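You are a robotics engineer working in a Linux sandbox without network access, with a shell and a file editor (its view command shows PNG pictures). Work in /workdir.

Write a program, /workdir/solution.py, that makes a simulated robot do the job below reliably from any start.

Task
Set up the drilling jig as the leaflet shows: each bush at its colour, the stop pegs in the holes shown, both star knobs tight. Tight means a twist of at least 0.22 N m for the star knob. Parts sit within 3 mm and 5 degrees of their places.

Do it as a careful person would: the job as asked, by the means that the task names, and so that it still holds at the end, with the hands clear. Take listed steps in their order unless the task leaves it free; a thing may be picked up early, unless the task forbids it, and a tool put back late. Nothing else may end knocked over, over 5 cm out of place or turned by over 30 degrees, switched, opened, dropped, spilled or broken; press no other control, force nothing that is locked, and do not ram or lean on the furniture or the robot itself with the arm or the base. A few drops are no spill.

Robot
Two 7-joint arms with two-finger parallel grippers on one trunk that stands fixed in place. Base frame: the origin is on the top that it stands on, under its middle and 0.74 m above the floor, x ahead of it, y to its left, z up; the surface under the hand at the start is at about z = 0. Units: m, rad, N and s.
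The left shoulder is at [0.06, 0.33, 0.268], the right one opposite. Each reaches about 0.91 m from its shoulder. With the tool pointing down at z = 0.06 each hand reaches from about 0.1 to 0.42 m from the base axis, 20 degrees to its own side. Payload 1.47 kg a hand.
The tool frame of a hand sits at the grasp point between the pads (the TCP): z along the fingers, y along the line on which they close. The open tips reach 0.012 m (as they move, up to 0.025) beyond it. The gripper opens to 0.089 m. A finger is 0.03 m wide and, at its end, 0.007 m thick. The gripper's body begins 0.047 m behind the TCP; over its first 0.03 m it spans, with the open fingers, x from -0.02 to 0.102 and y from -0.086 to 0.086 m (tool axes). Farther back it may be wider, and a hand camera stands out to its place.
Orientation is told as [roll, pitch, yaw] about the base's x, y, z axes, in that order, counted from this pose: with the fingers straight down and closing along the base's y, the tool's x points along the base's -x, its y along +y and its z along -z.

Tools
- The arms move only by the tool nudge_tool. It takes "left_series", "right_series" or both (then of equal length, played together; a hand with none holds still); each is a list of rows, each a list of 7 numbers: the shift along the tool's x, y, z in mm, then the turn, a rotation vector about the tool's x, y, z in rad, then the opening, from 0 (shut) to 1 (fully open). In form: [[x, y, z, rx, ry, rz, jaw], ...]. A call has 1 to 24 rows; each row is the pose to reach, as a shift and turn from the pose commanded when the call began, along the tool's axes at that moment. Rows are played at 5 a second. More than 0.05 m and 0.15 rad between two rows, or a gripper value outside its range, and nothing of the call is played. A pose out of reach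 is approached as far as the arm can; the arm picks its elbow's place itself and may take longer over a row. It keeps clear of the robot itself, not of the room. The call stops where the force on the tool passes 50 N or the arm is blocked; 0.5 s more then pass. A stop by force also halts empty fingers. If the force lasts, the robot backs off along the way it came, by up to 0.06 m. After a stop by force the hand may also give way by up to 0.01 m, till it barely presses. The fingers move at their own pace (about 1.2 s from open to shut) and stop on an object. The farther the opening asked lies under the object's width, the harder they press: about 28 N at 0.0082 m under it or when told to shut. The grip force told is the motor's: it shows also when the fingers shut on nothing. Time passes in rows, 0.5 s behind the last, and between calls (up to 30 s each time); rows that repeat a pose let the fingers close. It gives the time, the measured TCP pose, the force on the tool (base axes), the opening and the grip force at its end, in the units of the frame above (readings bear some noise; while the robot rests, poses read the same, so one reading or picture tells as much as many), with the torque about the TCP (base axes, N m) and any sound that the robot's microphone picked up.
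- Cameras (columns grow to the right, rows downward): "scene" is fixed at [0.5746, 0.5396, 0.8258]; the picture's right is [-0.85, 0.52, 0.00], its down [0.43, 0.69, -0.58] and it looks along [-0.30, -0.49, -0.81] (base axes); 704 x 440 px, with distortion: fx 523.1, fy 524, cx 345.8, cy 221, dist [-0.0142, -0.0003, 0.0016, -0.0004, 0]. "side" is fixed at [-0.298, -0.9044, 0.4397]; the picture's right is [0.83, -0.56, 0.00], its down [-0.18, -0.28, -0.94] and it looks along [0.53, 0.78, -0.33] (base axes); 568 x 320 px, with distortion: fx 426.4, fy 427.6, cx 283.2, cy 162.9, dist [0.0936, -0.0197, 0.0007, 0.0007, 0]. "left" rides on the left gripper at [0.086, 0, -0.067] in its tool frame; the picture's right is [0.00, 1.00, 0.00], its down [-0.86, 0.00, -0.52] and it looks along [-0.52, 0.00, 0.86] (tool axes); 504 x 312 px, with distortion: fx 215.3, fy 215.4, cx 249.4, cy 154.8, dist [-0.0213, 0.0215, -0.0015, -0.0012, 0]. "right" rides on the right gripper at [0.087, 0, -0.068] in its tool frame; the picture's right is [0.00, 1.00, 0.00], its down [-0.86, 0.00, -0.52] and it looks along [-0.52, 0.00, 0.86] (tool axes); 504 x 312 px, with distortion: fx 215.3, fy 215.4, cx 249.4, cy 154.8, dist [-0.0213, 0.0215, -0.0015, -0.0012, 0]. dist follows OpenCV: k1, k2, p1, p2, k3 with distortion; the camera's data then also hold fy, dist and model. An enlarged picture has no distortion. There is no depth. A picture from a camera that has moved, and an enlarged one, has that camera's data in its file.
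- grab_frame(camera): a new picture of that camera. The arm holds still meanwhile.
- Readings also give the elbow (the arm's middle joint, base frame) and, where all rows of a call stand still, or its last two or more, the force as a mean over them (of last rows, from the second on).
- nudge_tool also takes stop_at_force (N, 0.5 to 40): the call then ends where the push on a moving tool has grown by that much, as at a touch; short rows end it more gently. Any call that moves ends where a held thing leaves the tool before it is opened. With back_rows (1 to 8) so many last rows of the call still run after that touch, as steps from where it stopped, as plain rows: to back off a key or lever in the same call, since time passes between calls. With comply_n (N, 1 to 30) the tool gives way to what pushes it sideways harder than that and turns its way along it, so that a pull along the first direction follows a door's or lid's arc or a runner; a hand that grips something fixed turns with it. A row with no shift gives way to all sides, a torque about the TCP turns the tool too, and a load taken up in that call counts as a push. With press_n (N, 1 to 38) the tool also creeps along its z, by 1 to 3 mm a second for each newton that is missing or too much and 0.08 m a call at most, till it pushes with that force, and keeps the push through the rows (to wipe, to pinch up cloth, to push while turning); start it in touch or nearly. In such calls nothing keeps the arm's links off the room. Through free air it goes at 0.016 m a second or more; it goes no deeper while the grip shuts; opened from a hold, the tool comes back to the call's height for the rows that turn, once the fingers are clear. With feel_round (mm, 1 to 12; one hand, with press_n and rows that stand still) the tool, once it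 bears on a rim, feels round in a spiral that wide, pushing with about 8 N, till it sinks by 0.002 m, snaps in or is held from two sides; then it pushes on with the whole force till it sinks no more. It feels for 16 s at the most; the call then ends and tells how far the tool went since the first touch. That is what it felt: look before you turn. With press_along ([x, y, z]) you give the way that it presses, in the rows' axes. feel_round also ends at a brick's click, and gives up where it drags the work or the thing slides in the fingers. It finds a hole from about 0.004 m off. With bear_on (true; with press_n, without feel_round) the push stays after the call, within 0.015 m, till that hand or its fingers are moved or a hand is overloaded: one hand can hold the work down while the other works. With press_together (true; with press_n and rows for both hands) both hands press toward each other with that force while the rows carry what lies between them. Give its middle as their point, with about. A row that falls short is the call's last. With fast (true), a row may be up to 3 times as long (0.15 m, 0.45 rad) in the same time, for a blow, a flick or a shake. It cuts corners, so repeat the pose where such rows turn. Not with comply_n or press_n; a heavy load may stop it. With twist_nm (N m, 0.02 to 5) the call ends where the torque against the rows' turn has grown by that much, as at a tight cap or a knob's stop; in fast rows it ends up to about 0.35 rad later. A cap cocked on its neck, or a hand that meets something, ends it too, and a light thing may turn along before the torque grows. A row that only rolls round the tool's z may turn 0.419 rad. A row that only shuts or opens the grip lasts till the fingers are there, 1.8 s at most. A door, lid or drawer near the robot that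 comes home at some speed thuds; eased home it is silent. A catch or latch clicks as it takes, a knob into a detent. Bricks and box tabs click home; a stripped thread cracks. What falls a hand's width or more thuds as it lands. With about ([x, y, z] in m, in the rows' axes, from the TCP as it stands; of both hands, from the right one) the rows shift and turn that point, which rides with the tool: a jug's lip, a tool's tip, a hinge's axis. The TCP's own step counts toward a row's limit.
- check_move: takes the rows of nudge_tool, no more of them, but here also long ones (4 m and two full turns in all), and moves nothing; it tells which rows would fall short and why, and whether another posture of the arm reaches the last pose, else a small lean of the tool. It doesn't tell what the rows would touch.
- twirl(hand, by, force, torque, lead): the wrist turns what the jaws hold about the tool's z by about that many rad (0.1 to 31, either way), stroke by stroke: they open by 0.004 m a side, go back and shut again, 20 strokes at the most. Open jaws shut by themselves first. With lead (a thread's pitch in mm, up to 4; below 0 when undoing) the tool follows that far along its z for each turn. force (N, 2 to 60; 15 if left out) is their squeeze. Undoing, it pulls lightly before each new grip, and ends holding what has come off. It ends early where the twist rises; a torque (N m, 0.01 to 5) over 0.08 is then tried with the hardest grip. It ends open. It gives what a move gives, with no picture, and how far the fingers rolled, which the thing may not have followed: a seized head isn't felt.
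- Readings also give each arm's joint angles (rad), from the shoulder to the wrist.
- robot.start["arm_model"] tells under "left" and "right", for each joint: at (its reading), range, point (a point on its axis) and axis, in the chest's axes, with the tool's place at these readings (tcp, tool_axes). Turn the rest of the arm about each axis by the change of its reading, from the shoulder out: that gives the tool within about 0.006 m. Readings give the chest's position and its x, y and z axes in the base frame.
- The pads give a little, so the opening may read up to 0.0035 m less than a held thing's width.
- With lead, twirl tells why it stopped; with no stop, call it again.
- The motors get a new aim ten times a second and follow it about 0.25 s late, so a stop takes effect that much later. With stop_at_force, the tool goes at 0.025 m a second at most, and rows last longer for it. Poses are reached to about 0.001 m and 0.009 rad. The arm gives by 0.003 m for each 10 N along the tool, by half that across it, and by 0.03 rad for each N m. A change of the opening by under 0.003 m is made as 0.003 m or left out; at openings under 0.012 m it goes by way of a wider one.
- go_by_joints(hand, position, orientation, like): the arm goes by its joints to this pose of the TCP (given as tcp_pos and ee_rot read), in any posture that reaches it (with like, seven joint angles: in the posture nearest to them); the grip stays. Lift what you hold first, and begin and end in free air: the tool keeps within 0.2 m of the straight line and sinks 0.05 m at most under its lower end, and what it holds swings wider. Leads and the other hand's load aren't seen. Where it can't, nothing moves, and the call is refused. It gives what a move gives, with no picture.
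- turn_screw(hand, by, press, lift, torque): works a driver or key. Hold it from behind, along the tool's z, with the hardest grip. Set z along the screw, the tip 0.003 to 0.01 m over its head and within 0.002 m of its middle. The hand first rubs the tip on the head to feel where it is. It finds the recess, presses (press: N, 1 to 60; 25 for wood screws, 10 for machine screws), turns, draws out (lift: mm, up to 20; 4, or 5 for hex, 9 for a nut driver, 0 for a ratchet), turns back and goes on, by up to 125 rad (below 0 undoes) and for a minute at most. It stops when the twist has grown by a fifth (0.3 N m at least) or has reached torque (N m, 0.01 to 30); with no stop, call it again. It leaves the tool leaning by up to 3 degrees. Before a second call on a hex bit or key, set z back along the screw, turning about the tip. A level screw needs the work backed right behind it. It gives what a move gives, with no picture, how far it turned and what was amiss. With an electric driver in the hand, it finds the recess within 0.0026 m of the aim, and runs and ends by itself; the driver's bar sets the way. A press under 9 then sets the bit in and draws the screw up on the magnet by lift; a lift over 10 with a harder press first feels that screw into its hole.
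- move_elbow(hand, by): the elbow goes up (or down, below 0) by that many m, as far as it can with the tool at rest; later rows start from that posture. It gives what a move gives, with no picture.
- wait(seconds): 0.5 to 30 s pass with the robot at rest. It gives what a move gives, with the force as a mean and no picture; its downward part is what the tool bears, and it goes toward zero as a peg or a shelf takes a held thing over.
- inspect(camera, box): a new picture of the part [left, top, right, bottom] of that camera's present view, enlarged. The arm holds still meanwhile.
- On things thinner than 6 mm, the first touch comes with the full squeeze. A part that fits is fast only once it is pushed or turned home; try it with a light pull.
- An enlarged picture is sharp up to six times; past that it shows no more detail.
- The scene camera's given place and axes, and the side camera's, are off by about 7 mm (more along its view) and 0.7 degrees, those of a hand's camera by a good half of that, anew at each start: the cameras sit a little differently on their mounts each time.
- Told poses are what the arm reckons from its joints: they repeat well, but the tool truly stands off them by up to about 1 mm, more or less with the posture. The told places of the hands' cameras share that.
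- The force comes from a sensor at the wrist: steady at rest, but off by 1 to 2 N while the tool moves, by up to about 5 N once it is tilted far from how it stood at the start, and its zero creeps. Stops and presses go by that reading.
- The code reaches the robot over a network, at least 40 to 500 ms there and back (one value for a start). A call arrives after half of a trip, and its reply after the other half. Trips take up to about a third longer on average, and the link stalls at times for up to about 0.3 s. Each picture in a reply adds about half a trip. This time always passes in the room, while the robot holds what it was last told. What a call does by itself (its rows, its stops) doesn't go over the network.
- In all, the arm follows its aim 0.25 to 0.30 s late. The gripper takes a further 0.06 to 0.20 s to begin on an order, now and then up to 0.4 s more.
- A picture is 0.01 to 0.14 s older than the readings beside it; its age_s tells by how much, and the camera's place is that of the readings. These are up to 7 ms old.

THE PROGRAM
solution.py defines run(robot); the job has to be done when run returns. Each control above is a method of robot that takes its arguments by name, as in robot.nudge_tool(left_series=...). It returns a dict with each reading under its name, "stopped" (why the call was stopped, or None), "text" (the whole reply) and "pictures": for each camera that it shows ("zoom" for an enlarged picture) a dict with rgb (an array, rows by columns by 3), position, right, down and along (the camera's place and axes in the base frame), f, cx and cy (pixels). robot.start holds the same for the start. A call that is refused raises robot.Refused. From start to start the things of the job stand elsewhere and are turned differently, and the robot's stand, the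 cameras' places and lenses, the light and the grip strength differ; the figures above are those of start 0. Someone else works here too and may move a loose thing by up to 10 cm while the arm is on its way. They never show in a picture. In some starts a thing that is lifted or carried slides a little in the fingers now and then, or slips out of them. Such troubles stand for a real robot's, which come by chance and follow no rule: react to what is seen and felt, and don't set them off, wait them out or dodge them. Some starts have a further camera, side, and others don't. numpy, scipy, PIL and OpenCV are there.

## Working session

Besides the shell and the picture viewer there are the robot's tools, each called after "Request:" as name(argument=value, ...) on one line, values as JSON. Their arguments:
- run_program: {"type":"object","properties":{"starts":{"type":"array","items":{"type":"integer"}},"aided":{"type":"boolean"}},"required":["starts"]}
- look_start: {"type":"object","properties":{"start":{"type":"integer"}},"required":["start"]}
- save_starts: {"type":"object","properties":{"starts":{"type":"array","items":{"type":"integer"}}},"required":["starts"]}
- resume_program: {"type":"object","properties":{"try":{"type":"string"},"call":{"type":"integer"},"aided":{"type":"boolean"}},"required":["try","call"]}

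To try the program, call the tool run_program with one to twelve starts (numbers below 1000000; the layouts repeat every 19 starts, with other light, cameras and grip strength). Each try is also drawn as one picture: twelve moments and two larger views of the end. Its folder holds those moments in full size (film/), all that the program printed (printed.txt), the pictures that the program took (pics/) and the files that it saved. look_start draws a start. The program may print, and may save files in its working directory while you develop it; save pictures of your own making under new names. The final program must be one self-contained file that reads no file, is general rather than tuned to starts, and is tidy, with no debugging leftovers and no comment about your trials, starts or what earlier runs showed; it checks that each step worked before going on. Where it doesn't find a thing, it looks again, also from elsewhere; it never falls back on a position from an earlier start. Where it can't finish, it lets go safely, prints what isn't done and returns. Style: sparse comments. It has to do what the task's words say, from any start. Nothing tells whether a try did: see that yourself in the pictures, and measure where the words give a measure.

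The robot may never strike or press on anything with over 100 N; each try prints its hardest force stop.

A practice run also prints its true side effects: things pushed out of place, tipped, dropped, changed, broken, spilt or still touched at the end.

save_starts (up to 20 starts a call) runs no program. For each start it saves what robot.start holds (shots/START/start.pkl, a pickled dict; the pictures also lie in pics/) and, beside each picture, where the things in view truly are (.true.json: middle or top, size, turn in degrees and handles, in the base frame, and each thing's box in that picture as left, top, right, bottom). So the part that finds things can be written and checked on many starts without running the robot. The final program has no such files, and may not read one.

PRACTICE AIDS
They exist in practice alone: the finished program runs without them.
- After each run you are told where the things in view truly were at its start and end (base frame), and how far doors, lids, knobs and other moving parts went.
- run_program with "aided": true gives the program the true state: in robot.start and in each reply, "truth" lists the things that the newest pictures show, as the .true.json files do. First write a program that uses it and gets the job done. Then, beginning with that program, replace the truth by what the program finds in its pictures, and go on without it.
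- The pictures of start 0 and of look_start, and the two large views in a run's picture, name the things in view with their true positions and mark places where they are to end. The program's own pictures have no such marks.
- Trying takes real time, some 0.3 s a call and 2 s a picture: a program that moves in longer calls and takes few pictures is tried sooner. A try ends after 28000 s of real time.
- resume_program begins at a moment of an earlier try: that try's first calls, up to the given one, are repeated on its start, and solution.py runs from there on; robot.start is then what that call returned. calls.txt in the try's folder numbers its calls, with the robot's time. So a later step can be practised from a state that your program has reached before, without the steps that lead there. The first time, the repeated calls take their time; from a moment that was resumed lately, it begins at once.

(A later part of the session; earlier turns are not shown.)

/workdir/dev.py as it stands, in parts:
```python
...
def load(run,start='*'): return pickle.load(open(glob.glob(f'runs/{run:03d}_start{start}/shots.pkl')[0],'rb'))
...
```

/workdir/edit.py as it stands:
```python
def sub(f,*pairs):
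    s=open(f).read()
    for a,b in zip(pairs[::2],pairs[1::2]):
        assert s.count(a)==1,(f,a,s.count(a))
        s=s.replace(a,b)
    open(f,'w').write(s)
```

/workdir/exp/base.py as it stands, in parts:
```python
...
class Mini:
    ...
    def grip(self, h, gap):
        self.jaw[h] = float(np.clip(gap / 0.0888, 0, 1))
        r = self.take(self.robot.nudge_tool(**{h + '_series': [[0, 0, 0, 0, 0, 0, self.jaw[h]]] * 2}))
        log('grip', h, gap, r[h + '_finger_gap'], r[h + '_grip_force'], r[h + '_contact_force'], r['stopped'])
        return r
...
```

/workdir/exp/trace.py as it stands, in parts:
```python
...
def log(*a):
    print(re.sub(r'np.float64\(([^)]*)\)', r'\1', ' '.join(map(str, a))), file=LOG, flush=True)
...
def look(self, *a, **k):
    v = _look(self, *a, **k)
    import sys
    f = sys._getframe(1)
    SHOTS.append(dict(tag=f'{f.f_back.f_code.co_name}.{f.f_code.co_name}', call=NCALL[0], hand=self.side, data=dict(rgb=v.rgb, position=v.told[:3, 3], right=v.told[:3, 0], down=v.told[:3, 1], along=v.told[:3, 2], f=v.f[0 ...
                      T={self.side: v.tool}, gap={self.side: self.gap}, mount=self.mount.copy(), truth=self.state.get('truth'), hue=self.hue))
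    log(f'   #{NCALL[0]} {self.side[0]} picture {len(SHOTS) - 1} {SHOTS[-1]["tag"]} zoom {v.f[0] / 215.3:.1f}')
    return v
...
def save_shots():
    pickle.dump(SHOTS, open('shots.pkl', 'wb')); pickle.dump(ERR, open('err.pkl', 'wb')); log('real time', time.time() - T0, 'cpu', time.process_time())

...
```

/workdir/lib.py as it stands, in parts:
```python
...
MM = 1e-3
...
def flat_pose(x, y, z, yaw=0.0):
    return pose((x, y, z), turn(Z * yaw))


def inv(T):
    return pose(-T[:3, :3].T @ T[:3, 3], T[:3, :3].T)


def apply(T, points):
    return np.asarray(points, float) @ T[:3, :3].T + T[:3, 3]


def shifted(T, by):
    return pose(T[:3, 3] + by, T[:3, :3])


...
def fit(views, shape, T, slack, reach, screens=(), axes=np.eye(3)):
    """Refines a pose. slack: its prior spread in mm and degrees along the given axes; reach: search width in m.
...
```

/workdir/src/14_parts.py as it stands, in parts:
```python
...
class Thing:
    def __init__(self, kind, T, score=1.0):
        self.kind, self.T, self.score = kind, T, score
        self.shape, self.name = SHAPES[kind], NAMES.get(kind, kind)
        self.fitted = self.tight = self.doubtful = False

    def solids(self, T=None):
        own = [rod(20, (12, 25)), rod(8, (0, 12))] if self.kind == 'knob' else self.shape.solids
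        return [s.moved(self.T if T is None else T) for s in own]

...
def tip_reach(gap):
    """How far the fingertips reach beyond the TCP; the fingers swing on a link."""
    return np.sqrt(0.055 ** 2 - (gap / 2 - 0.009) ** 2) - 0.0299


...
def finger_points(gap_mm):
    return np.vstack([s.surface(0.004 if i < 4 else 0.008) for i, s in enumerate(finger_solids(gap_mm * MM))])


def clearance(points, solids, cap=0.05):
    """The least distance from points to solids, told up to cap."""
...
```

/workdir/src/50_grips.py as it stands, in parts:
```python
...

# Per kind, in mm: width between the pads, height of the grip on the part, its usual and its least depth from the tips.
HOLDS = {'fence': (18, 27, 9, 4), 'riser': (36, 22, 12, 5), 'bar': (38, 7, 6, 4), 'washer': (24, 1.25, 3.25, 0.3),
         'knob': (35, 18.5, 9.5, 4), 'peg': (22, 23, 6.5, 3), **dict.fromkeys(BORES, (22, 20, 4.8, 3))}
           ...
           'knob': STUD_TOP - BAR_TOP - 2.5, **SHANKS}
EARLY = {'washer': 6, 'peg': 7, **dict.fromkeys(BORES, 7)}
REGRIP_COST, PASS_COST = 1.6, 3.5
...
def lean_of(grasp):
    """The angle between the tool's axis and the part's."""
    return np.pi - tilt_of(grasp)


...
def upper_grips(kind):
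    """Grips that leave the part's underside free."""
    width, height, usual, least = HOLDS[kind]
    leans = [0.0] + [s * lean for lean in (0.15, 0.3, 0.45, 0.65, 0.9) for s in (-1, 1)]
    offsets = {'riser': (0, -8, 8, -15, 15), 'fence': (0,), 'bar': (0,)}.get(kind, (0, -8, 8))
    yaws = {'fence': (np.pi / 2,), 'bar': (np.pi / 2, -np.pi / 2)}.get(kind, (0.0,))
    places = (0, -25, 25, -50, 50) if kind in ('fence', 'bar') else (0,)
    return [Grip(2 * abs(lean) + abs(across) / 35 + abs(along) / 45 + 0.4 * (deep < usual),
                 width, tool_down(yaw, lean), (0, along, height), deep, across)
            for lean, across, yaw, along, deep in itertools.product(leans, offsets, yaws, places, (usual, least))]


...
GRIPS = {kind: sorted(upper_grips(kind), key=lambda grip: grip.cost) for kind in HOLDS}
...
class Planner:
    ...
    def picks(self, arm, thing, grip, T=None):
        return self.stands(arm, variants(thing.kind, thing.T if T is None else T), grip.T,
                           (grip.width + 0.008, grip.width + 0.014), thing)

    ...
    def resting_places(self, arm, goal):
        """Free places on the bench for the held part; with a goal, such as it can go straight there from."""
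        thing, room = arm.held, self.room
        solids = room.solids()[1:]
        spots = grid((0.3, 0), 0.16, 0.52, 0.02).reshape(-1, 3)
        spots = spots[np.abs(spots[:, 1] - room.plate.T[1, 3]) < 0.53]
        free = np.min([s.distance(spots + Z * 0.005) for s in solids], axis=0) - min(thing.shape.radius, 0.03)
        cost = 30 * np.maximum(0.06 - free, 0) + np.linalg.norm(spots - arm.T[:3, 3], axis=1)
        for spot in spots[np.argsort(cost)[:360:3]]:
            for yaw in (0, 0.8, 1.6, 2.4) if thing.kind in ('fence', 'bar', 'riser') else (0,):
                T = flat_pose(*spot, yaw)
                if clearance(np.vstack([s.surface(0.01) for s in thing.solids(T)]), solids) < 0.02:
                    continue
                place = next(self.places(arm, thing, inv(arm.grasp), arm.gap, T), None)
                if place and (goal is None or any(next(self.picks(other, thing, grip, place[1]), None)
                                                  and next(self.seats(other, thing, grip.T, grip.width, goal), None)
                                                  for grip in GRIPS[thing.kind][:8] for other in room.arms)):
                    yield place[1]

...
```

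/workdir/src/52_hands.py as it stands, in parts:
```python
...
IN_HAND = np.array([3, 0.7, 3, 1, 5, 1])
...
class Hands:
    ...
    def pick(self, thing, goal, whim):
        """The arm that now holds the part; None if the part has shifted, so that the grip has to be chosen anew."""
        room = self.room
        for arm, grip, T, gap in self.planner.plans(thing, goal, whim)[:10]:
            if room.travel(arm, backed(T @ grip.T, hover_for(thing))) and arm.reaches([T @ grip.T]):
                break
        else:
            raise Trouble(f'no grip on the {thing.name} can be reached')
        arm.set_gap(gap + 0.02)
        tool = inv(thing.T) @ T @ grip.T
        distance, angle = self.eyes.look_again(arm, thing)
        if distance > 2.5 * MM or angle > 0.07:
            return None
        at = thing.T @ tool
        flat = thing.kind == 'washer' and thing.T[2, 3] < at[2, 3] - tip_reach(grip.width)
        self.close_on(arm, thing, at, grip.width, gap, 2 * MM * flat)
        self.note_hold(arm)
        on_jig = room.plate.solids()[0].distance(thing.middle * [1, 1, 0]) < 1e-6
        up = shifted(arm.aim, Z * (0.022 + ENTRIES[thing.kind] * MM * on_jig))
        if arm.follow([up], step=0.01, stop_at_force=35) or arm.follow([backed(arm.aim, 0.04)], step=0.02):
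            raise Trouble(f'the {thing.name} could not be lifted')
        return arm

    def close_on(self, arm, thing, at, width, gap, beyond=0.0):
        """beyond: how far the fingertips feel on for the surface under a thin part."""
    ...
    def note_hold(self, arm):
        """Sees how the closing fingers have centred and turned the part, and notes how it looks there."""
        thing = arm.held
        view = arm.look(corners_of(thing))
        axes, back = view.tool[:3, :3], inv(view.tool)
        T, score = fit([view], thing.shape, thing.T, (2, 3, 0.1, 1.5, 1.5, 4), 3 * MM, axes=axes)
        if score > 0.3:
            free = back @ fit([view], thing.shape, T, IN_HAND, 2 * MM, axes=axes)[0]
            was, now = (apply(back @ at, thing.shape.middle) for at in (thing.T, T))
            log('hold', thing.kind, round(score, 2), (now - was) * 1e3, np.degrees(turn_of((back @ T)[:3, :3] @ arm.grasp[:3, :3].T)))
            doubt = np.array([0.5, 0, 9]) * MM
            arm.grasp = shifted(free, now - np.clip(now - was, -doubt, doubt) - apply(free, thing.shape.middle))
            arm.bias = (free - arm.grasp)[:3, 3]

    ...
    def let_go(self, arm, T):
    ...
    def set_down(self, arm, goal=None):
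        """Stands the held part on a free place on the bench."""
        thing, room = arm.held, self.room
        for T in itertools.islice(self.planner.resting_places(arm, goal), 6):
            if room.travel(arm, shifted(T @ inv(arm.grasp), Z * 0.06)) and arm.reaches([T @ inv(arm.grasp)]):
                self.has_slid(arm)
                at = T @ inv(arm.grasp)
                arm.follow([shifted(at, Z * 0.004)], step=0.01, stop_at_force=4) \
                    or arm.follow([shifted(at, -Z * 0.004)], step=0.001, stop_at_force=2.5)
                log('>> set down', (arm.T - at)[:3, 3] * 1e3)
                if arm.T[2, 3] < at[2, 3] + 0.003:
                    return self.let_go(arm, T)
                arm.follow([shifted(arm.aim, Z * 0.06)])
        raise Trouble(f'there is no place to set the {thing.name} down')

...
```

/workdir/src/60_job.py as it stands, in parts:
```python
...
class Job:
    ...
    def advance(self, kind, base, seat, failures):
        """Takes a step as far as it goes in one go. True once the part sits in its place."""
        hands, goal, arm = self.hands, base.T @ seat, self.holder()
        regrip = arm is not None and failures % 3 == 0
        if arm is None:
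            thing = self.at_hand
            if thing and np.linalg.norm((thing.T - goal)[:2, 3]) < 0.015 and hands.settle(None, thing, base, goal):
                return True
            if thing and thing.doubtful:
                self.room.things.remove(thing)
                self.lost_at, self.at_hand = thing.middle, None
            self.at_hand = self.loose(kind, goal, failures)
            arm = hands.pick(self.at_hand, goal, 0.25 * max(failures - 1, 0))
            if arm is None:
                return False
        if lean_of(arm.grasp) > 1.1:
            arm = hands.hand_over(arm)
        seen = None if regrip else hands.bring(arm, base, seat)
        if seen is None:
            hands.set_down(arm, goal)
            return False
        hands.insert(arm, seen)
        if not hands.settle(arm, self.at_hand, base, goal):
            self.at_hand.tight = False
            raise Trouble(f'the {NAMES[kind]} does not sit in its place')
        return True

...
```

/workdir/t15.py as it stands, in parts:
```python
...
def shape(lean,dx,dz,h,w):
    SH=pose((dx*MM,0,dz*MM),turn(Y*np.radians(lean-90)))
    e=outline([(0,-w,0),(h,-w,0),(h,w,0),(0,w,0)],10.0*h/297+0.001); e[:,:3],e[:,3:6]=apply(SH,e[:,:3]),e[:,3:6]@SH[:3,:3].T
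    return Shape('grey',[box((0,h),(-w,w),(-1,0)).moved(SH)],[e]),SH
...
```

View /workdir/tmp/a.png

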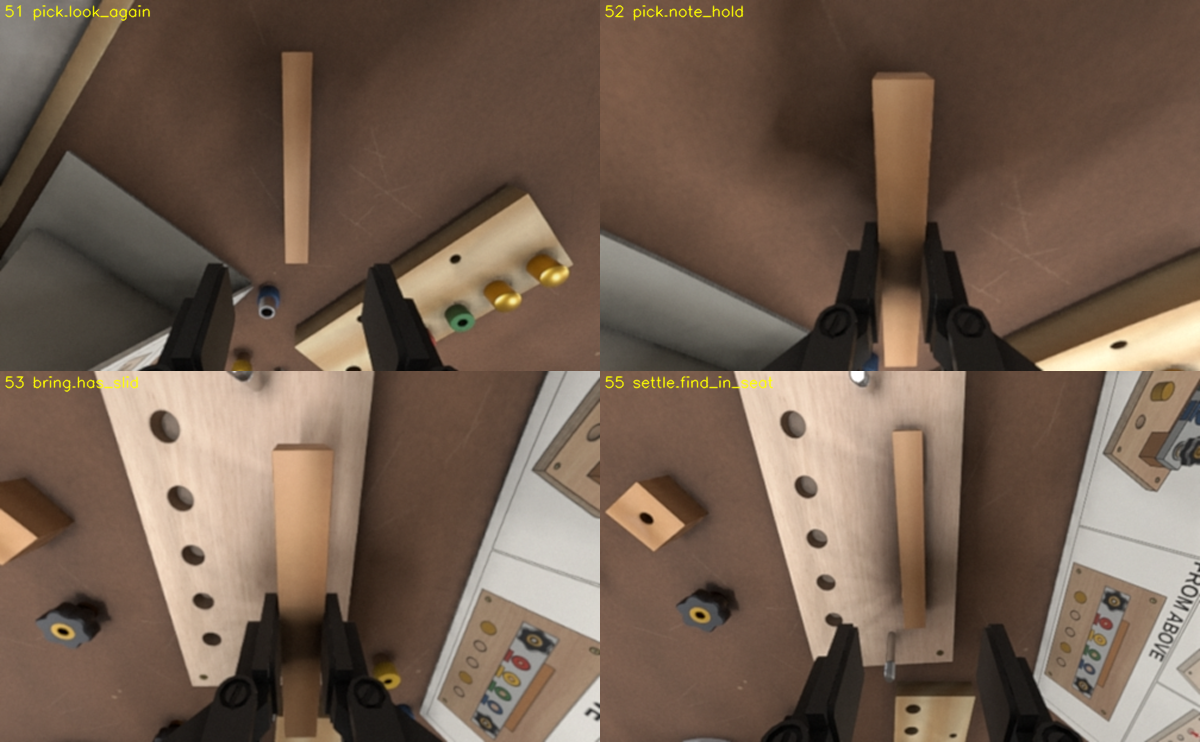

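```bash
cd /workdir && cat > ed.py <<'E'
from edit import sub
sub('src/50_grips.py',
"""# Per kind, in mm: width between the pads, height of the grip on the part, its usual and its least depth from the tips.
HOLDS = {'fence': (18, 27, 9, 4), 'riser': (36, 22, 12, 5), 'bar': (38, 7, 6, 4), 'washer': (24, 1.25, 3.25, 0.3),""",
"""# Per kind, in mm: width between the pads, height of the grip on the part, and its depths from the tips, best first.
HOLDS = {'fence': (18, 27, 9, 4), 'riser': (36, 22, 12, 5), 'bar': (38, 7, 6, 4), 'washer': (24, 1.25, 3.25, 1.8, 0.3),""",
"EARLY = {'washer': 6, 'peg': 7,","EARLY = {'fence': 4, 'washer': 7, 'peg': 7,",
"width, height, usual, least = HOLDS[kind]","width, height, *depths = HOLDS[kind]",
"0.4 * (deep < usual),","0.4 * depths.index(deep),",
"places, (usual, least))]","places, depths)]",
"""        for spot in spots[np.argsort(cost)[:360:3]]:
""","""        lift = max(0.0, 1.5 * MM - apply(inv(arm.grasp), finger_points(round(arm.gap / MM)))[:, 2].min())
        for spot in spots[np.argsort(cost)[:360:3]] if lift < 0.01 else ():
""",
"                T = flat_pose(*spot, yaw)\n","                T = flat_pose(*spot[:2], lift, yaw)\n",
"for other in room.arms)):\n                    yield place[1]","for other in room.arms)):\n                    yield place[1]",
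"any(next(self.picks(other, thing, grip, place[1]), None)","any(next(self.picks(other, thing, grip, shifted(place[1], -Z * lift)), None)",
"for grip in GRIPS[thing.kind][:8] for","for grip in GRIPS[thing.kind][:14] for")
sub('src/52_hands.py',
"""        flat = thing.kind == 'washer' and thing.T[2, 3] < at[2, 3] - tip_reach(grip.width)
        self.close_on(arm, thing, at, grip.width, gap, 2 * MM * flat)
""","""        tips = apply(shifted(at, -Z * 2 * MM), finger_points(round(gap / MM)))
        flat = thing.kind == 'washer' and clearance(tips, room.solids([thing])) < 0.0
        self.close_on(arm, thing, at, grip.width, gap, 2 * MM * flat)
        thing.home = thing.T
""",
"""            free = back @ fit([view], thing.shape, T, IN_HAND, 2 * MM, axes=axes)[0]
""","""            free, better = fit([view], thing.shape, T, IN_HAND, 2 * MM, axes=axes)
            free = back @ free
""",
"            log('hold', thing.kind, round(score, 2), (now","            log('hold', thing.kind, round(score, 2), round(better, 2), (now",
"""            arm.grasp = shifted(free, now - np.clip(now - was, -doubt, doubt) - apply(free, thing.shape.middle))
""","""            middle = now - np.clip(now - was, -doubt, doubt)
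            arm.grasp = free if better > score + 0.15 else shifted(free, middle - apply(free, thing.shape.middle))
""",
"""        \"\"\"Stands the held part on a free place on the bench.\"\"\"
        thing, room = arm.held, self.room
        for T in itertools.islice(self.planner.resting_places(arm, goal), 6):
""","""        \"\"\"Stands the held part on a free place on the bench, or else puts it back where it was taken from.\"\"\"
        thing, room = arm.held, self.room
        free = (T for onward in (goal, None) for T in itertools.islice(self.planner.resting_places(arm, onward), 4))
        for T in itertools.chain(free, [thing.home]):
""",
"""                if arm.T[2, 3] < at[2, 3] + 0.003:
                    return self.let_go(arm, T)
""","""                if arm.T[2, 3] < at[2, 3] + 0.003:
                    return self.let_go(arm, T if T is thing.home else shifted(T, -Z * T[2, 3]))
""")
sub('src/14_parts.py',"        self.kind, self.T, self.score = kind, T, score\n","        self.kind, self.T, self.home, self.score = kind, T, T, score\n")
sub('src/60_job.py',"        if lean_of(arm.grasp) > 1.1:\n","        if lean_of(arm.grasp) > 1.1 and not regrip:\n")
sub('exp/trace.py',
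"    log(f'   #{NCALL[0]} {self.side[0]} picture {len(SHOTS) - 1}","    pickle.dump(SHOTS[-1], open('shots.seq', 'ab')); del SHOTS[-1]['data']\n    log(f'   #{NCALL[0]} {self.side[0]} picture {len(SHOTS) - 1}",
"pickle.dump(SHOTS, open('shots.pkl', 'wb')); ","")
E
python3 ed.py && ./mk exp/trace.py; cat sheet.py; cat > seq.py <<'E'
import pickle,os
def shots(run):
    if os.path.exists(run+'/shots.pkl'): return pickle.load(open(run+'/shots.pkl','rb'))
    f,out=open(run+'/shots.seq','rb'),[]
    while True:
        try: out.append(pickle.load(f))
        except EOFError: return out
E
df -h /workdir | tail -1; du -sh runs; free -m
```

```text
2097 solution.py
import sys,pickle,cv2,numpy as np
def sheet(ims,out,cols=3,size=(468,290),labels=None):
    o=[]
    for i,im in enumerate(ims):
        im=cv2.resize(np.ascontiguousarray(im),size,interpolation=cv2.INTER_AREA if im.shape[1]>size[0] else cv2.INTER_CUBIC)
        if labels: cv2.putText(im,str(labels[i]),(4,16),0,0.5,(255,255,0),1,cv2.LINE_AA)
        o.append(im)
    while len(o)%cols: o.append(o[0]*0)
    cv2.imwrite(out,np.vstack([np.hstack(o[i:i+cols]) for i in range(0,len(o),cols)])[...,::-1])
if __name__=='__main__':
    S=pickle.load(open(sys.argv[1]+'/shots.pkl','rb'))
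    idx=eval(sys.argv[2]); cols=int(sys.argv[3]) if len(sys.argv)>3 else 3
    w=int(sys.argv[4]) if len(sys.argv)>4 else 468
    sheet([S[i]['data']['rgb'] for i in idx],'tmp/a.png',cols,(w,int(w*312/504)),[f"{i} {S[i]['tag']}" for i in idx]); print(len(S))
/dev/vda        252G  3.2G   79G   4% /
1.7G	runs
               total        used        free      shared  buff/cache   available
Mem:            3984         342        3415          13         452        3641
Swap:              0           0           0
```

Request:
run_program(starts=[133,136,139,140,141,142,143,145,147,150], aided=true)

```text
start 133: the program ran to its end; ended at 1345 s after 795 calls; force stops 0; side effects: none; picture: runs/021_start133/film.png
truly, at the start (base frame, m): pinned fence middle [0.355, -0.446, 0.019], turned 177.0 degrees; red drill bush middle [0.357, -0.27, 0.022], turned -88.0 degrees; yellow drill bush middle [0.416, -0.09, 0.013], turned -71.0 degrees; green drill bush middle [0.359, -0.31, 0.022], turned -88.0 degrees; blue drill bush middle [0.255, -0.223, 0.013], turned -108.0 degrees; guide bar middle [0.394, 0.267, 0.027], turned -100.0 degrees; riser block middle [0.079, 0.208, 0.015], turned -76.0 degrees; wide washer middle [0.187, 0.376, 0.023], turned -106.0 degrees; brass stop peg middle [0.203, -0.428, 0.016], turned 141.0 degrees; riser block middle [0.127, -0.021, 0.015], turned 115.0 degrees; brass stop peg middle [0.278, -0.365, 0.016], turned 126.0 degrees; star knob middle [0.103, -0.228, 0.013], turned -45.0 degrees; star knob middle [0.223, -0.308, 0.013], turned 132.0 degrees; leaflet middle [0.564, -0.032, 0.133], turned -93.0 degrees; bush holder middle [0.382, -0.289, 0.011], turned -88.0 degrees; bar rest middle [0.394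, 0.267, 0.01], turned -100.0 degrees
truly, at the end (base frame, m): pinned fence middle [0.337, 0.0, 0.024], turned -90.0 degrees; red drill bush middle [0.315, 0.054, 0.062], turned -73.0 degrees; yellow drill bush middle [0.315, 0.018, 0.062], turned -41.0 degrees; green drill bush middle [0.315, -0.018, 0.062], turned -13.0 degrees; blue drill bush middle [0.315, -0.054, 0.062], turned -62.0 degrees; guide bar middle [0.315, 0.0, 0.055], turned -90.0 degrees; riser block middle [0.315, -0.1, 0.033], turned -90.0 degrees; wide washer middle [0.315, -0.1, 0.063], turned -177.0 degrees; brass stop peg middle [0.263, -0.04, 0.02], turned -45.0 degrees; riser block middle [0.315, 0.1, 0.033], turned 180.0 degrees; wide washer middle [0.314, 0.1, 0.063], turned 141.0 degrees; brass stop peg middle [0.263, 0.08, 0.02], turned 150.0 degrees; star knob middle [0.315, 0.1, 0.077], turned -57.0 degrees; star knob middle [0.315, -0.1, 0.077], turned 35.0 degrees
The jig is set up.

start 136: the program ran to its end; ended at 1725 s after 962 calls; force stops 0; side effects: none; picture: runs/021_start136/film.png
truly, at the start (base frame, m): pinned fence middle [0.59, -0.402, 0.019], turned -165.0 degrees; red drill bush middle [0.398, -0.235, 0.022], turned -90.0 degrees; yellow drill bush middle [0.344, -0.164, 0.013], turned 113.0 degrees; green drill bush middle [0.361, -0.329, 0.013], turned -176.0 degrees; blue drill bush middle [0.405, -0.103, 0.013], turned 126.0 degrees; guide bar middle [0.397, 0.351, 0.027], turned -95.0 degrees; riser block middle [0.542, 0.307, 0.015], turned 152.0 degrees; wide washer middle [0.277, 0.337, 0.023], turned -51.0 degrees; brass stop peg middle [0.294, -0.315, 0.016], turned 148.0 degrees; riser block middle [0.192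, 0.161, 0.015], turned -80.0 degrees; wide washer middle [0.308, 0.3, 0.023], turned -51.0 degrees; brass stop peg middle [0.325, -0.241, 0.016], turned -41.0 degrees; star knob middle [0.204, -0.02, 0.013], turned 121.0 degrees; star knob middle [0.199, -0.155, 0.013], turned 156.0 degrees; washer holder middle [0.293, 0.319, 0.013], turned -51.0 degrees; bush holder middle [0.422, -0.255, 0.011], turned -90.0 degrees
truly, at the end (base frame, m): pinned fence middle [0.387, 0.05, 0.024], turned -90.0 degrees; red drill bush middle [0.365, 0.105, 0.062], turned -30.0 degrees; yellow drill bush middle [0.365, 0.069, 0.062], turned 177.0 degrees; green drill bush middle [0.365, 0.033, 0.062], turned -131.0 degrees; blue drill bush middle [0.365, -0.003, 0.062], turned 126.0 degrees; guide bar middle [0.365, 0.05, 0.055], turned -90.0 degrees; riser block middle [0.366, -0.05, 0.033], turned 90.0 degrees; wide washer middle [0.365, -0.049, 0.063], turned -99.0 degrees; brass stop peg middle [0.313, 0.13, 0.02], turned -178.0 degrees; riser block middle [0.365, 0.15, 0.033], turned -180.0 degrees; wide washer middle [0.365, 0.15, 0.063], turned -79.0 degrees; brass stop peg middle [0.506, 0.08, 0.011], turned -8.0 degrees; star knob middle [0.365, 0.15, 0.077], turned 107.0 degrees; star knob middle [0.365, -0.05, 0.077], turned 171.0 degrees
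Trying again: the fingers met something on their way to the riser block.
Trying again: the red bush could not be lifted.
Trying again: the right arm was stopped on its way: stopped (right hand): the held thing left the tool; the commanded pose is now the measured one.
Trying again: no grip on the stop peg can be reached.
Trying again: no grip on the stop peg can be reached.
Trying again: no grip on the stop peg can be reached.
Trying again: no grip on the stop peg can be reached.
Trying again: no grip on the stop peg can be reached.
Trying again: no grip on the stop peg can be reached.
Trying again: no grip on the stop peg can be reached.
Trying again: no grip on the stop peg can be reached.
Trying again: no grip on the stop peg can be reached.
Trying again: no grip on the stop peg can be reached.
Trying again: no grip on the stop peg can be reached.
Trying again: no grip on the stop peg can be reached.
Trying again: no grip on the stop peg can be reached.
Trying again: no grip on the stop peg can be reached.
Trying again: no grip on the stop peg can be reached.
Trying again: no grip on the stop peg can be reached.
Trying again: no grip on the stop peg can be reached.
Trying again: no grip on the stop peg can be reached.
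Stopped: the stop peg could not be put in its place.
Not done: stop peg

start 139: the program ran to its end; ended at 1409 s after 818 calls; force stops 0; side effects: none; picture: runs/021_start139/film.png
truly, at the start (base frame, m): pinned fence middle [0.155, -0.16, 0.019], turned -55.0 degrees; red drill bush middle [0.357, -0.119, 0.013], turned -171.0 degrees; yellow drill bush middle [0.218, 0.017, 0.013], turned 79.0 degrees; green drill bush middle [0.332, -0.035, 0.013], turned 127.0 degrees; blue drill bush middle [0.425, -0.004, 0.013], turned -55.0 degrees; guide bar middle [0.404, 0.463, 0.027], turned -94.0 degrees; riser block middle [0.485, 0.412, 0.015], turned 79.0 degrees; wide washer middle [0.19, 0.49, 0.023], turned -118.0 degrees; brass stop peg middle [0.349, -0.203, 0.016], turned 139.0 degrees; riser block middle [0.189, 0.22, 0.015], turned -85.0 degrees; wide washer middle [0.168, 0.447, 0.023], turned -118.0 degrees; brass stop peg middle [0.35, -0.266, 0.016], turned -69.0 degrees; star knob middle [0.14, -0.023, 0.013], turned -167.0 degrees; star knob middle [0.278, -0.175, 0.013], turned 176.0 degrees; bush holder middle [0.422, -0.155, 0.011], turned -90.0 degrees; leaflet middle [0.614, 0.126, 0.133], turned -87.0 degrees
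truly, at the end (base frame, m): pinned fence middle [0.387, 0.15, 0.024], turned -90.0 degrees; red drill bush middle [0.366, 0.204, 0.062], turned 119.0 degrees; yellow drill bush middle [0.365, 0.168, 0.062], turned 64.0 degrees; green drill bush middle [0.366, 0.132, 0.062], turned 112.0 degrees; blue drill bush middle [0.366, 0.096, 0.062], turned -58.0 degrees; guide bar middle [0.365, 0.15, 0.055], turned -90.0 degrees; riser block middle [0.366, 0.05, 0.033], turned 0.0 degrees; wide washer middle [0.365, 0.051, 0.063], turned 158.0 degrees; brass stop peg middle [0.313, 0.23, 0.02], turned 149.0 degrees; riser block middle [0.365, 0.25, 0.033], turned -90.0 degrees; wide washer middle [0.365, 0.25, 0.063], turned -174.0 degrees; brass stop peg middle [0.313, 0.11, 0.02], turned -89.0 degrees; star knob middle [0.365, 0.25, 0.077], turned -128.0 degrees; star knob middle [0.365, 0.05, 0.077], turned 178.0 degrees
Trying again: no grip on the star knob can be reached.
The jig is set up.

start 140: the program ran to its end; ended at 1448 s after 798 calls; force stops 0; side effects: none; picture: runs/021_start140/film.png
truly, at the start (base frame, m): pinned fence middle [0.232, -0.344, 0.019], turned -65.0 degrees; red drill bush middle [0.457, 0.023, 0.013], turned -128.0 degrees; yellow drill bush middle [0.387, -0.005, 0.013], turned -83.0 degrees; green drill bush middle [0.287, -0.099, 0.013], turned -177.0 degrees; blue drill bush middle [0.243, 0.062, 0.013], turned -53.0 degrees; guide bar middle [0.435, 0.452, 0.027], turned -71.0 degrees; riser block middle [0.478, 0.212, 0.015], turned 94.0 degrees; wide washer middle [0.339, 0.526, 0.023], turned -97.0 degrees; brass stop peg middle [0.398, -0.215, 0.024], turned -90.0 degrees; riser block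 middle [0.323, 0.42, 0.015], turned -177.0 degrees; wide washer middle [0.334, 0.479, 0.023], turned -97.0 degrees; brass stop peg middle [0.501, -0.22, 0.016], turned 40.0 degrees; star knob middle [0.226, -0.096, 0.013], turned -97.0 degrees; star knob middle [0.296, -0.154, 0.013], turned -79.0 degrees; bush holder middle [0.422, -0.155, 0.011], turned -90.0 degrees; leaflet middle [0.623, 0.095, 0.133], turned -92.0 degrees
truly, at the end (base frame, m): pinned fence middle [0.387, 0.15, 0.024], turned 90.0 degrees; red drill bush middle [0.365, 0.204, 0.062], turned -113.0 degrees; yellow drill bush middle [0.365, 0.168, 0.062], turned -34.0 degrees; green drill bush middle [0.365, 0.132, 0.062], turned 169.0 degrees; blue drill bush middle [0.365, 0.096, 0.062], turned -87.0 degrees; guide bar middle [0.365, 0.15, 0.055], turned -90.0 degrees; riser block middle [0.365, 0.25, 0.033], turned 90.0 degrees; wide washer middle [0.365, 0.051, 0.063], turned -171.0 degrees; brass stop peg middle [0.313, 0.23, 0.02], turned -75.0 degrees; riser block middle [0.365, 0.05, 0.033], turned 0.0 degrees; wide washer middle [0.365, 0.251, 0.063], turned -174.0 degrees; brass stop peg middle [0.313, 0.11, 0.02], turned 9.0 degrees; star knob middle [0.365, 0.25, 0.077], turned -6.0 degrees; star knob middle [0.365, 0.05, 0.077], turned -62.0 degrees
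The jig is set up.

start 141: the program ran to its end; ended at 1540 s after 804 calls; force stops 0; side effects: none; picture: runs/021_start141/film.png
truly, at the start (base frame, m): pinned fence middle [0.505, -0.14, 0.019], turned 172.0 degrees; red drill bush middle [0.305, -0.171, 0.01], turned -136.0 degrees; yellow drill bush middle [0.195, 0.034, 0.013], turned 101.0 degrees; green drill bush middle [0.305, -0.26, 0.013], turned 39.0 degrees; blue drill bush middle [0.291, -0.114, 0.013], turned -97.0 degrees; guide bar middle [0.345, 0.387, 0.027], turned -86.0 degrees; riser block middle [0.142, 0.22, 0.015], turned -16.0 degrees; wide washer middle [0.162, 0.442, 0.023], turned -91.0 degrees; brass stop peg middle [0.233, -0.315, 0.016], turned 27.0 degrees; riser block middle [0.211, 0.283, 0.015], turned 67.0 degrees; wide washer middle [0.161, 0.394, 0.023], turned -91.0 degrees; brass stop peg middle [0.432, -0.41, 0.016], turned 145.0 degrees; star knob middle [0.204, -0.115, 0.013], turned -80.0 degrees; star knob middle [0.152, -0.216, 0.013], turned 152.0 degrees; leaflet middle [0.548, 0.163, 0.133], turned -82.0 degrees; bush holder middle [0.379, -0.197, 0.011], turned -89.0 degrees
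truly, at the end (base frame, m): pinned fence middle [0.337, 0.1, 0.024], turned -90.0 degrees; red drill bush middle [0.315, 0.154, 0.062], turned 106.0 degrees; yellow drill bush middle [0.315, 0.117, 0.062], turned 101.0 degrees; green drill bush middle [0.315, 0.082, 0.062], turned 115.0 degrees; blue drill bush middle [0.314, 0.047, 0.069], turned -62.0 degrees; guide bar middle [0.315, 0.1, 0.055], turned -90.0 degrees; riser block middle [0.315, 0.0, 0.033], turned -90.0 degrees; wide washer middle [0.315, 0.0, 0.063], turned 149.0 degrees; brass stop peg middle [0.233, -0.315, 0.016], turned 27.0 degrees; riser block middle [0.315, 0.2, 0.033], turned 180.0 degrees; wide washer middle [0.315, 0.2, 0.063], turned -126.0 degrees; brass stop peg middle [0.432, -0.41, 0.016], turned 145.0 degrees; star knob middle [0.315, 0.2, 0.077], turned -15.0 degrees; star knob middle [0.315, 0.0, 0.077], turned 58.0 degrees
Trying again: the blue bush does not sit in its place.
Stopped: a blue bush was not found.
Not done: blue bush, stop peg, stop peg

start 142: the program ran to its end; ended at 1373 s after 780 calls; force stops 0; side effects: none; picture: runs/021_start142/film.png
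truly, at the start (base frame, m): pinned fence middle [0.35, -0.205, 0.028], turned -90.0 degrees; red drill bush middle [0.298, -0.185, 0.022], turned -90.0 degrees; yellow drill bush middle [0.35, -0.011, 0.013], turned 166.0 degrees; green drill bush middle [0.493, -0.222, 0.013], turned -99.0 degrees; blue drill bush middle [0.476, -0.15, 0.013], turned -48.0 degrees; guide bar middle [0.29, 0.363, 0.027], turned -80.0 degrees; riser block middle [0.109, 0.074, 0.015], turned 4.0 degrees; wide washer middle [0.155, 0.368, 0.023], turned -73.0 degrees; brass stop peg middle [0.159, -0.29, 0.016], turned -94.0 degrees; riser block middle [0.135, 0.247, 0.015], turned -36.0 degrees; wide washer middle [0.169, 0.322, 0.023], turned -73.0 degrees; brass stop peg middle [0.24, -0.198, 0.016], turned 117.0 degrees; star knob middle [0.219, -0.121, 0.013], turned 94.0 degrees; star knob middle [0.158, -0.244, 0.013], turned 180.0 degrees; leaflet middle [0.486, 0.13, 0.133], turned -89.0 degrees; bush holder middle [0.322, -0.205, 0.011], turned -90.0 degrees
truly, at the end (base frame, m): pinned fence middle [0.287, 0.1, 0.024], turned -90.0 degrees; red drill bush middle [0.265, 0.155, 0.062], turned -45.0 degrees; yellow drill bush middle [0.265, 0.118, 0.062], turned -90.0 degrees; green drill bush middle [0.265, 0.083, 0.062], turned -39.0 degrees; blue drill bush middle [0.265, 0.047, 0.062], turned 132.0 degrees; guide bar middle [0.265, 0.1, 0.055], turned -90.0 degrees; riser block middle [0.265, 0.0, 0.033], turned 90.0 degrees; wide washer middle [0.265, 0.0, 0.063], turned -168.0 degrees; brass stop peg middle [0.213, 0.06, 0.02], turned 17.0 degrees; riser block middle [0.265, 0.199, 0.033], turned -90.0 degrees; wide washer middle [0.265, 0.201, 0.063],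 turned -98.0 degrees; brass stop peg middle [0.213, 0.18, 0.02], turned -94.0 degrees; star knob middle [0.265, 0.2, 0.077], turned 112.0 degrees; star knob middle [0.265, 0.0, 0.077], turned 96.0 degrees
The jig is set up.

start 143: the program ran to its end; ended at 1348 s after 790 calls; force stops 0; side effects: none; picture: runs/021_start143/film.png
truly, at the start (base frame, m): pinned fence middle [0.162, -0.193, 0.019], turned 14.0 degrees; red drill bush middle [0.398, -0.135, 0.022], turned -90.0 degrees; yellow drill bush middle [0.398, -0.055, 0.022], turned -90.0 degrees; green drill bush middle [0.59, -0.204, 0.013], turned -125.0 degrees; blue drill bush middle [0.499, -0.102, 0.013], turned 101.0 degrees; guide bar middle [0.38, 0.45, 0.027], turned -92.0 degrees; riser block middle [0.236, 0.227, 0.015], turned 88.0 degrees; wide washer middle [0.179, 0.474, 0.023], turned -92.0 degrees; brass stop peg middle [0.528, -0.29, 0.016], turned -148.0 degrees; riser block middle [0.131, 0.191, 0.015], turned -148.0 degrees; wide washer middle [0.177, 0.426, 0.023], turned -92.0 degrees; brass stop peg middle [0.357, -0.334, 0.016], turned 145.0 degrees; star knob middle [0.173, 0.005, 0.013], turned 107.0 degrees; star knob middle [0.247, -0.042, 0.013], turned -76.0 degrees; bush holder middle [0.422, -0.155, 0.011], turned -90.0 degrees; leaflet middle [0.591, 0.22, 0.133], turned -93.0 degrees
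truly, at the end (base frame, m): pinned fence middle [0.387, 0.15, 0.024], turned -90.0 degrees; red drill bush middle [0.365, 0.204, 0.062], turned -105.0 degrees; yellow drill bush middle [0.365, 0.168, 0.062], turned -120.0 degrees; green drill bush middle [0.365, 0.132, 0.062], turned -65.0 degrees; blue drill bush middle [0.365, 0.096, 0.062], turned 177.0 degrees; guide bar middle [0.365, 0.15, 0.055], turned -90.0 degrees; riser block middle [0.365, 0.25, 0.033], turned 90.0 degrees; brass stop peg middle [0.313, 0.23, 0.02], turned 33.0 degrees; riser block middle [0.365, 0.05, 0.033], turned -180.0 degrees; wide washer middle [0.365, 0.25, 0.063], turned -152.0 degrees; brass stop peg middle [0.313, 0.11, 0.02], turned 128.0 degrees; star knob middle [0.365, 0.25, 0.077], turned 163.0 degrees; star knob middle [0.365, 0.05, 0.077], turned -64.0 degrees
Trying again: no grip on the star knob can be reached.
The jig is set up.

start 145: the program ran to its end; ended at 1803 s after 821 calls; force stops 0; side effects: none; picture: runs/021_start145/film.png
truly, at the start (base frame, m): pinned fence middle [0.439, -0.336, 0.028], turned -137.0 degrees; red drill bush middle [0.365, -0.213, 0.022], turned -83.0 degrees; yellow drill bush middle [0.439, -0.018, 0.013], turned 85.0 degrees; green drill bush middle [0.267, -0.134, 0.013], turned -84.0 degrees; blue drill bush middle [0.22, -0.115, 0.013], turned 91.0 degrees; guide bar middle [0.357, 0.365, 0.027], turned -86.0 degrees; riser block middle [0.179, 0.203, 0.015], turned -167.0 degrees; wide washer middle [0.211, 0.357, 0.023], turned -109.0 degrees; brass stop peg middle [0.194, -0.161, 0.016], turned 143.0 degrees; riser block middle [0.157, 0.027, 0.015], turned 126.0 degrees; wide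 washer middle [0.195, 0.311, 0.023], turned -109.0 degrees; brass stop peg middle [0.211, -0.303, 0.016], turned 149.0 degrees; star knob middle [0.079, 0.058, 0.013], turned 39.0 degrees; star knob middle [0.139, -0.232, 0.013], turned 140.0 degrees; bush holder middle [0.392, -0.23, 0.011], turned -83.0 degrees; leaflet middle [0.575, 0.101, 0.133], turned -88.0 degrees
truly, at the end (base frame, m): pinned fence middle [0.337, 0.1, 0.024], turned -90.0 degrees; red drill bush middle [0.315, 0.155, 0.062], turned -8.0 degrees; yellow drill bush middle [0.315, 0.118, 0.062], turned 65.0 degrees; green drill bush middle [0.315, 0.083, 0.062], turned -39.0 degrees; blue drill bush middle [0.315, 0.047, 0.062], turned 106.0 degrees; guide bar middle [0.315, 0.1, 0.055], turned -90.0 degrees; riser block middle [0.315, 0.2, 0.033], turned 0.0 degrees; wide washer middle [0.315, 0.0, 0.063], turned -179.0 degrees; brass stop peg middle [0.263, 0.18, 0.02], turned -123.0 degrees; riser block middle [0.315, 0.0, 0.033], turned 90.0 degrees; wide washer middle [0.315, 0.2, 0.063], turned -125.0 degrees; brass stop peg middle [0.263, 0.06, 0.02], turned -104.0 degrees; star knob middle [0.315, 0.2, 0.077], turned -6.0 degrees; star knob middle [0.315, 0.0, 0.077], turned 119.0 degrees
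The jig is set up.

start 147: the program ran to its end; ended at 1809 s after 1018 calls; force stops 0; side effects: none; picture: runs/021_start147/film.png
truly, at the start (base frame, m): pinned fence middle [0.539, -0.254, 0.022], turned -154.0 degrees; red drill bush middle [0.411, -0.214, 0.022], turned -91.0 degrees; yellow drill bush middle [0.288, -0.187, 0.013], turned 173.0 degrees; green drill bush middle [0.41, -0.254, 0.022], turned -91.0 degrees; blue drill bush middle [0.458, -0.035, 0.013], turned -15.0 degrees; guide bar middle [0.407, 0.313, 0.027], turned -73.0 degrees; riser block middle [0.237, 0.09, 0.015], turned -30.0 degrees; wide washer middle [0.16, 0.377, 0.023], turned -55.0 degrees; brass stop peg middle [0.409, -0.294, 0.024], turned -91.0 degrees; riser block middle [0.279, 0.266, 0.015], turned 7.0 degrees; wide washer middle [0.187, 0.337, 0.023], turned -55.0 degrees; brass stop peg middle [0.221, -0.282, 0.016], turned 140.0 degrees; star knob middle [0.183, -0.206, 0.013], turned 98.0 degrees; star knob middle [0.302, -0.294, 0.013], turned 141.0 degrees; bush holder middle [0.435, -0.235, 0.011], turned -91.0 degrees; leaflet middle [0.619, 0.053, 0.133], turned -91.0 degrees
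truly, at the end (base frame, m): pinned fence middle [0.387, 0.05, 0.024], turned -90.0 degrees; red drill bush middle [0.411, -0.214, 0.022], turned -91.0 degrees; yellow drill bush middle [0.288, -0.187, 0.013], turned 173.0 degrees; green drill bush middle [0.41, -0.254, 0.022], turned -91.0 degrees; blue drill bush middle [0.458, -0.035, 0.013], turned -15.0 degrees; guide bar middle [0.365, 0.05, 0.055], turned -90.0 degrees; riser block middle [0.365, 0.15, 0.033], turned 0.0 degrees; wide washer middle [0.365, -0.05, 0.063], turned -158.0 degrees; brass stop peg middle [0.409, -0.294, 0.024], turned -91.0 degrees; riser block middle [0.365, -0.05, 0.033], turned -90.0 degrees; brass stop peg middle [0.221, -0.282, 0.016], turned 140.0 degrees; star knob middle [0.132, -0.21, 0.013], turned 84.0 degrees; star knob middle [0.365, 0.15, 0.077], turned 166.0 degrees
Trying again: the riser block is no longer where it was.
Trying again: the riser block is no longer where it was.
Trying again: the left arm was stopped on its way: stopped in row 1 (left hand): the held thing left the tool; the commanded pose is now the measured one.
Trying again: no grip on the star knob can be reached.
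Stopped: a star knob was not found.
Not done: star knob, red bush, yellow bush, green bush, blue bush, stop peg, stop peg

start 150: the program ran to its end; ended at 336 s after 218 calls; force stops 0; side effects: none; picture: runs/021_start150/film.png
truly, at the start (base frame, m): pinned fence middle [0.484, -0.055, 0.009], turned 96.0 degrees; red drill bush middle [0.352, -0.15, 0.013], turned -176.0 degrees; yellow drill bush middle [0.242, 0.019, 0.013], turned 31.0 degrees; green drill bush middle [0.398, -0.175, 0.022], turned -90.0 degrees; blue drill bush middle [0.317, -0.01, 0.013], turned -159.0 degrees; guide bar middle [0.417, 0.405, 0.027], turned -64.0 degrees; riser block middle [0.462, 0.171, 0.015], turned 176.0 degrees; wide washer middle [0.194, 0.532, 0.023], turned -59.0 degrees; brass stop peg middle [0.246, -0.244, 0.016], turned -39.0 degrees; riser block middle [0.146, 0.16, 0.015], turned 131.0 degrees; wide washer middle [0.219, 0.491, 0.023], turned -59.0 degrees; brass stop peg middle [0.335, -0.249, 0.016], turned 129.0 degrees; star knob middle [0.145, 0.067, 0.013], turned 106.0 degrees; star knob middle [0.174, -0.161, 0.013], turned -15.0 degrees; bush holder middle [0.422, -0.155, 0.011], turned -90.0 degrees; leaflet middle [0.609, 0.101, 0.133], turned -91.0 degrees
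truly, at the end (base frame, m): pinned fence middle [0.484, -0.055, 0.009], turned 96.0 degrees; red drill bush middle [0.352, -0.15, 0.013], turned -176.0 degrees; yellow drill bush middle [0.242, 0.019, 0.013], turned 31.0 degrees; green drill bush middle [0.398, -0.175, 0.022], turned -90.0 degrees; blue drill bush middle [0.317, -0.01, 0.013], turned -159.0 degrees; guide bar middle [0.417, 0.405, 0.027], turned -64.0 degrees; riser block middle [0.462, 0.171, 0.015], turned 176.0 degrees; wide washer middle [0.194, 0.532, 0.023], turned -59.0 degrees; brass stop peg middle [0.246, -0.244, 0.016], turned -39.0 degrees; riser block middle [0.146, 0.16, 0.015], turned 131.0 degrees; wide washer middle [0.219, 0.491, 0.023], turned -59.0 degrees; brass stop peg middle [0.335, -0.249, 0.016], turned 129.0 degrees; star knob middle [0.145, 0.067, 0.013], turned 106.0 degrees; star knob middle [0.174, -0.161, 0.013], turned -15.0 degrees
Trying again: no grip on the fence can be reached.
Trying again: no grip on the fence can be reached.
Trying again: no grip on the fence can be reached.
Trying again: no grip on the fence can be reached.
Trying again: no grip on the fence can be reached.
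Trying again: no grip on the fence can be reached.
Trying again: no grip on the fence can be reached.
Trying again: no grip on the fence can be reached.
Trying again: no grip on the fence can be reached.
Trying again: no grip on the fence can be reached.
Trying again: no grip on the fence can be reached.
Trying again: no grip on the fence can be reached.
Trying again: no grip on the fence can be reached.
Trying again: no grip on the fence can be reached.
Stopped: the fence could not be put in its place.
Not done: fence, riser block, riser block, guide bar, washer, washer, star knob, star knob, red bush, yellow bush, green bush, blue bush, stop peg, stop peg
```

```bash
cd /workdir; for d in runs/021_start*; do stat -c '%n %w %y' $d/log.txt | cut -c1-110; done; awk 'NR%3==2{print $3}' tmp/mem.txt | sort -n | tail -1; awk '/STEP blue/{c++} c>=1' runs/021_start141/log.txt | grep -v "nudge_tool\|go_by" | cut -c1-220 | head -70
```

```text
runs/021_start133/log.txt 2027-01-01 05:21:19.511922178 +0000 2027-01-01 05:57:34.364001667 +0000
runs/021_start136/log.txt 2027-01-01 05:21:04.652184649 +0000 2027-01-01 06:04:12.024016202 +0000
runs/021_start139/log.txt 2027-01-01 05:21:07.451921738 +0000 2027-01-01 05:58:59.976004796 +0000
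runs/021_start140/log.txt 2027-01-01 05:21:19.095922163 +0000 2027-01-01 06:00:24.292007878 +0000
runs/021_start141/log.txt 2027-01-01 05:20:52.675921197 +0000 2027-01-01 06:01:12.540009642 +0000
runs/021_start142/log.txt 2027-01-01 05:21:03.951921610 +0000 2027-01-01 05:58:43.200004183 +0000
runs/021_start143/log.txt 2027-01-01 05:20:51.231921145 +0000 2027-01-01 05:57:14.286371269 +0000
runs/021_start145/log.txt 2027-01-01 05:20:50.099921103 +0000 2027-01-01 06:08:15.852398437 +0000
runs/021_start147/log.txt 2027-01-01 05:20:52.643921196 +0000 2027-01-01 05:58:05.668002812 +0000
runs/021_start150/log.txt 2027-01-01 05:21:07.567921742 +0000 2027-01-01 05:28:15.387615296 +0000
3777
STEP blue (0, -54, 0.5) 0
plans blue 8 0.03 r g0.00 lean0.00 gap36 r0.315 tw0.0 | 0.03 r g0.00 lean0.00 gap36 r0.315 tw-0.2 | 0.12 l g0.00 lean0.00 gap36 r0.501 tw0.0
   #625 r picture 109 pick.look_again zoom 2.5
again blue 0.81 [ 0.198 -0.117  0.   ] 0.0
   #628 r picture 110 pick.note_hold zoom 4.5
hold blue 0.75 0.75 [-0.25   0.209 -0.007] [-0.217 -0.389 -0.038]
   #636 r picture 111 bring.has_slid zoom 3.3
held blue 0.65 [-0.28   0.024  0.18 ] [ 0.035  0.715 -0.   ] across 0.08 along 0.32
   #637 r picture 112 advance.bring zoom 1.9
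base 0.76 [-0.842  0.9   -0.034] 0.03
>> probe blue [ 0.112  0.172 11.527] depth 2.0 tool x [0.26  0.966]
>> in blue [ 0.212  0.272 11.027] 11.0 x err 0.32 y err 0.13
>> in blue [-0.188  3.072  6.427] 6.4 x err 2.92 y err -0.98
   #659 r picture 113 settle.find_in_seat zoom 2.3
base 0.82 [-0.964  0.003  0.025] -0.01
>> seen blue 0.24 0.33 [0.004 0.02  9.289] 0.1 -0.0
   #662 l picture 114 settle.find_in_seat zoom 2.2
base 0.81 [-0.231  0.178  0.021] 0.05
>> seen blue 0.39 0.96 [ 0.354 -0.123 13.009] 1.1 0.0
   #664 l picture 115 settle.find_in_seat zoom 2.2
base 0.93 [-0.277  0.095  0.046] 0.08
>> seen blue 0.26 0.33 [-0.043  0.029 11.663] 0.2 0.0
TROUBLE the blue bush does not sit in its place
   #665 l wait 1.3s t=1318.5 0 {'seconds': 0.7} p [315.8  44.4 193.7] F [ 0.6 -0.4  0.9] gap 50.0 
   #666 r wait 1.0s t=1319.9 0 {'seconds': 0.7} p [ 200.1 -329.9  560.5] F [ 0.3 -0.7  0.1] gap 52.4 
STEP blue (0, -54, 0.5) 1
   #668 l picture 116 settle.find_in_seat zoom 2.4
base 0.83 [0.002 0.333 0.032] 0.03
>> seen blue 0.24 0.96 [-0.036  0.027 12.45 ] 0.1 0.0
   #670 l picture 117 settle.find_in_seat zoom 2.3
base 0.92 [-0.379 -0.1    0.076] 0.1
>> seen blue 0.29 0.33 [-0.026  0.073 11.609] 0.3 0.0
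   #672 l picture 118 glance.overview zoom 1.0
candidates blue []
   #674 l picture 119 glance.overview zoom 1.0
candidates blue []
   #676 l picture 120 glance.overview zoom 1.0
   #678 l picture 121 glance.overview zoom 1.0
   #680 l picture 122 glance.overview zoom 1.0
   #682 l picture 123 glance.overview zoom 1.0
   #685 r picture 124 glance.overview zoom 1.0
   #687 r picture 125 glance.overview zoom 1.0
   #689 r picture 126 glance.overview zoom 1.0
   #691 r picture 127 glance.overview zoom 1.0
candidates blue []
   #694 l picture 128 glance.overview zoom 1.0
   #696 l picture 129 glance.overview zoom 1.0
   #698 l picture 130 glance.overview zoom 1.0
   #700 l picture 131 glance.overview zoom 1.0
   #703 r picture 132 glance.overview zoom 1.0
   #705 r picture 133 glance.overview zoom 1.0
   #707 r picture 134 glance.overview zoom 1.0
   #709 r picture 135 glance.overview zoom 1.0
candidates blue []
   #712 l picture 136 glance.overview zoom 1.0
   #714 l picture 137 glance.overview zoom 1.0
   #716 l picture 138 glance.overview zoom 1.0
   #718 l picture 139 glance.overview zoom 1.0
   #721 r picture 140 glance.overview zoom 1.0
   #723 r picture 141 glance.overview zoom 1.0
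   #725 r picture 142 glance.overview zoom 1.0
   #727 r picture 143 glance.overview zoom 1.0
candidates blue []
   #730 l picture 144 glance.overview zoom 1.0
candidates holder []
candidates blue []
candidates peg [(0.34, [355.0, -99.0, 9.0]), (0.28, [358.0, -141.0, 11.0])]
   #733 r picture 145 pursue.examine zoom 2.3
      tried yellow 0.19 0.08 [ 349.766 -104.24    12.064] 78
      tried yellow 0.17 0.14 [ 348.178 -105.036   11.057] 91
```

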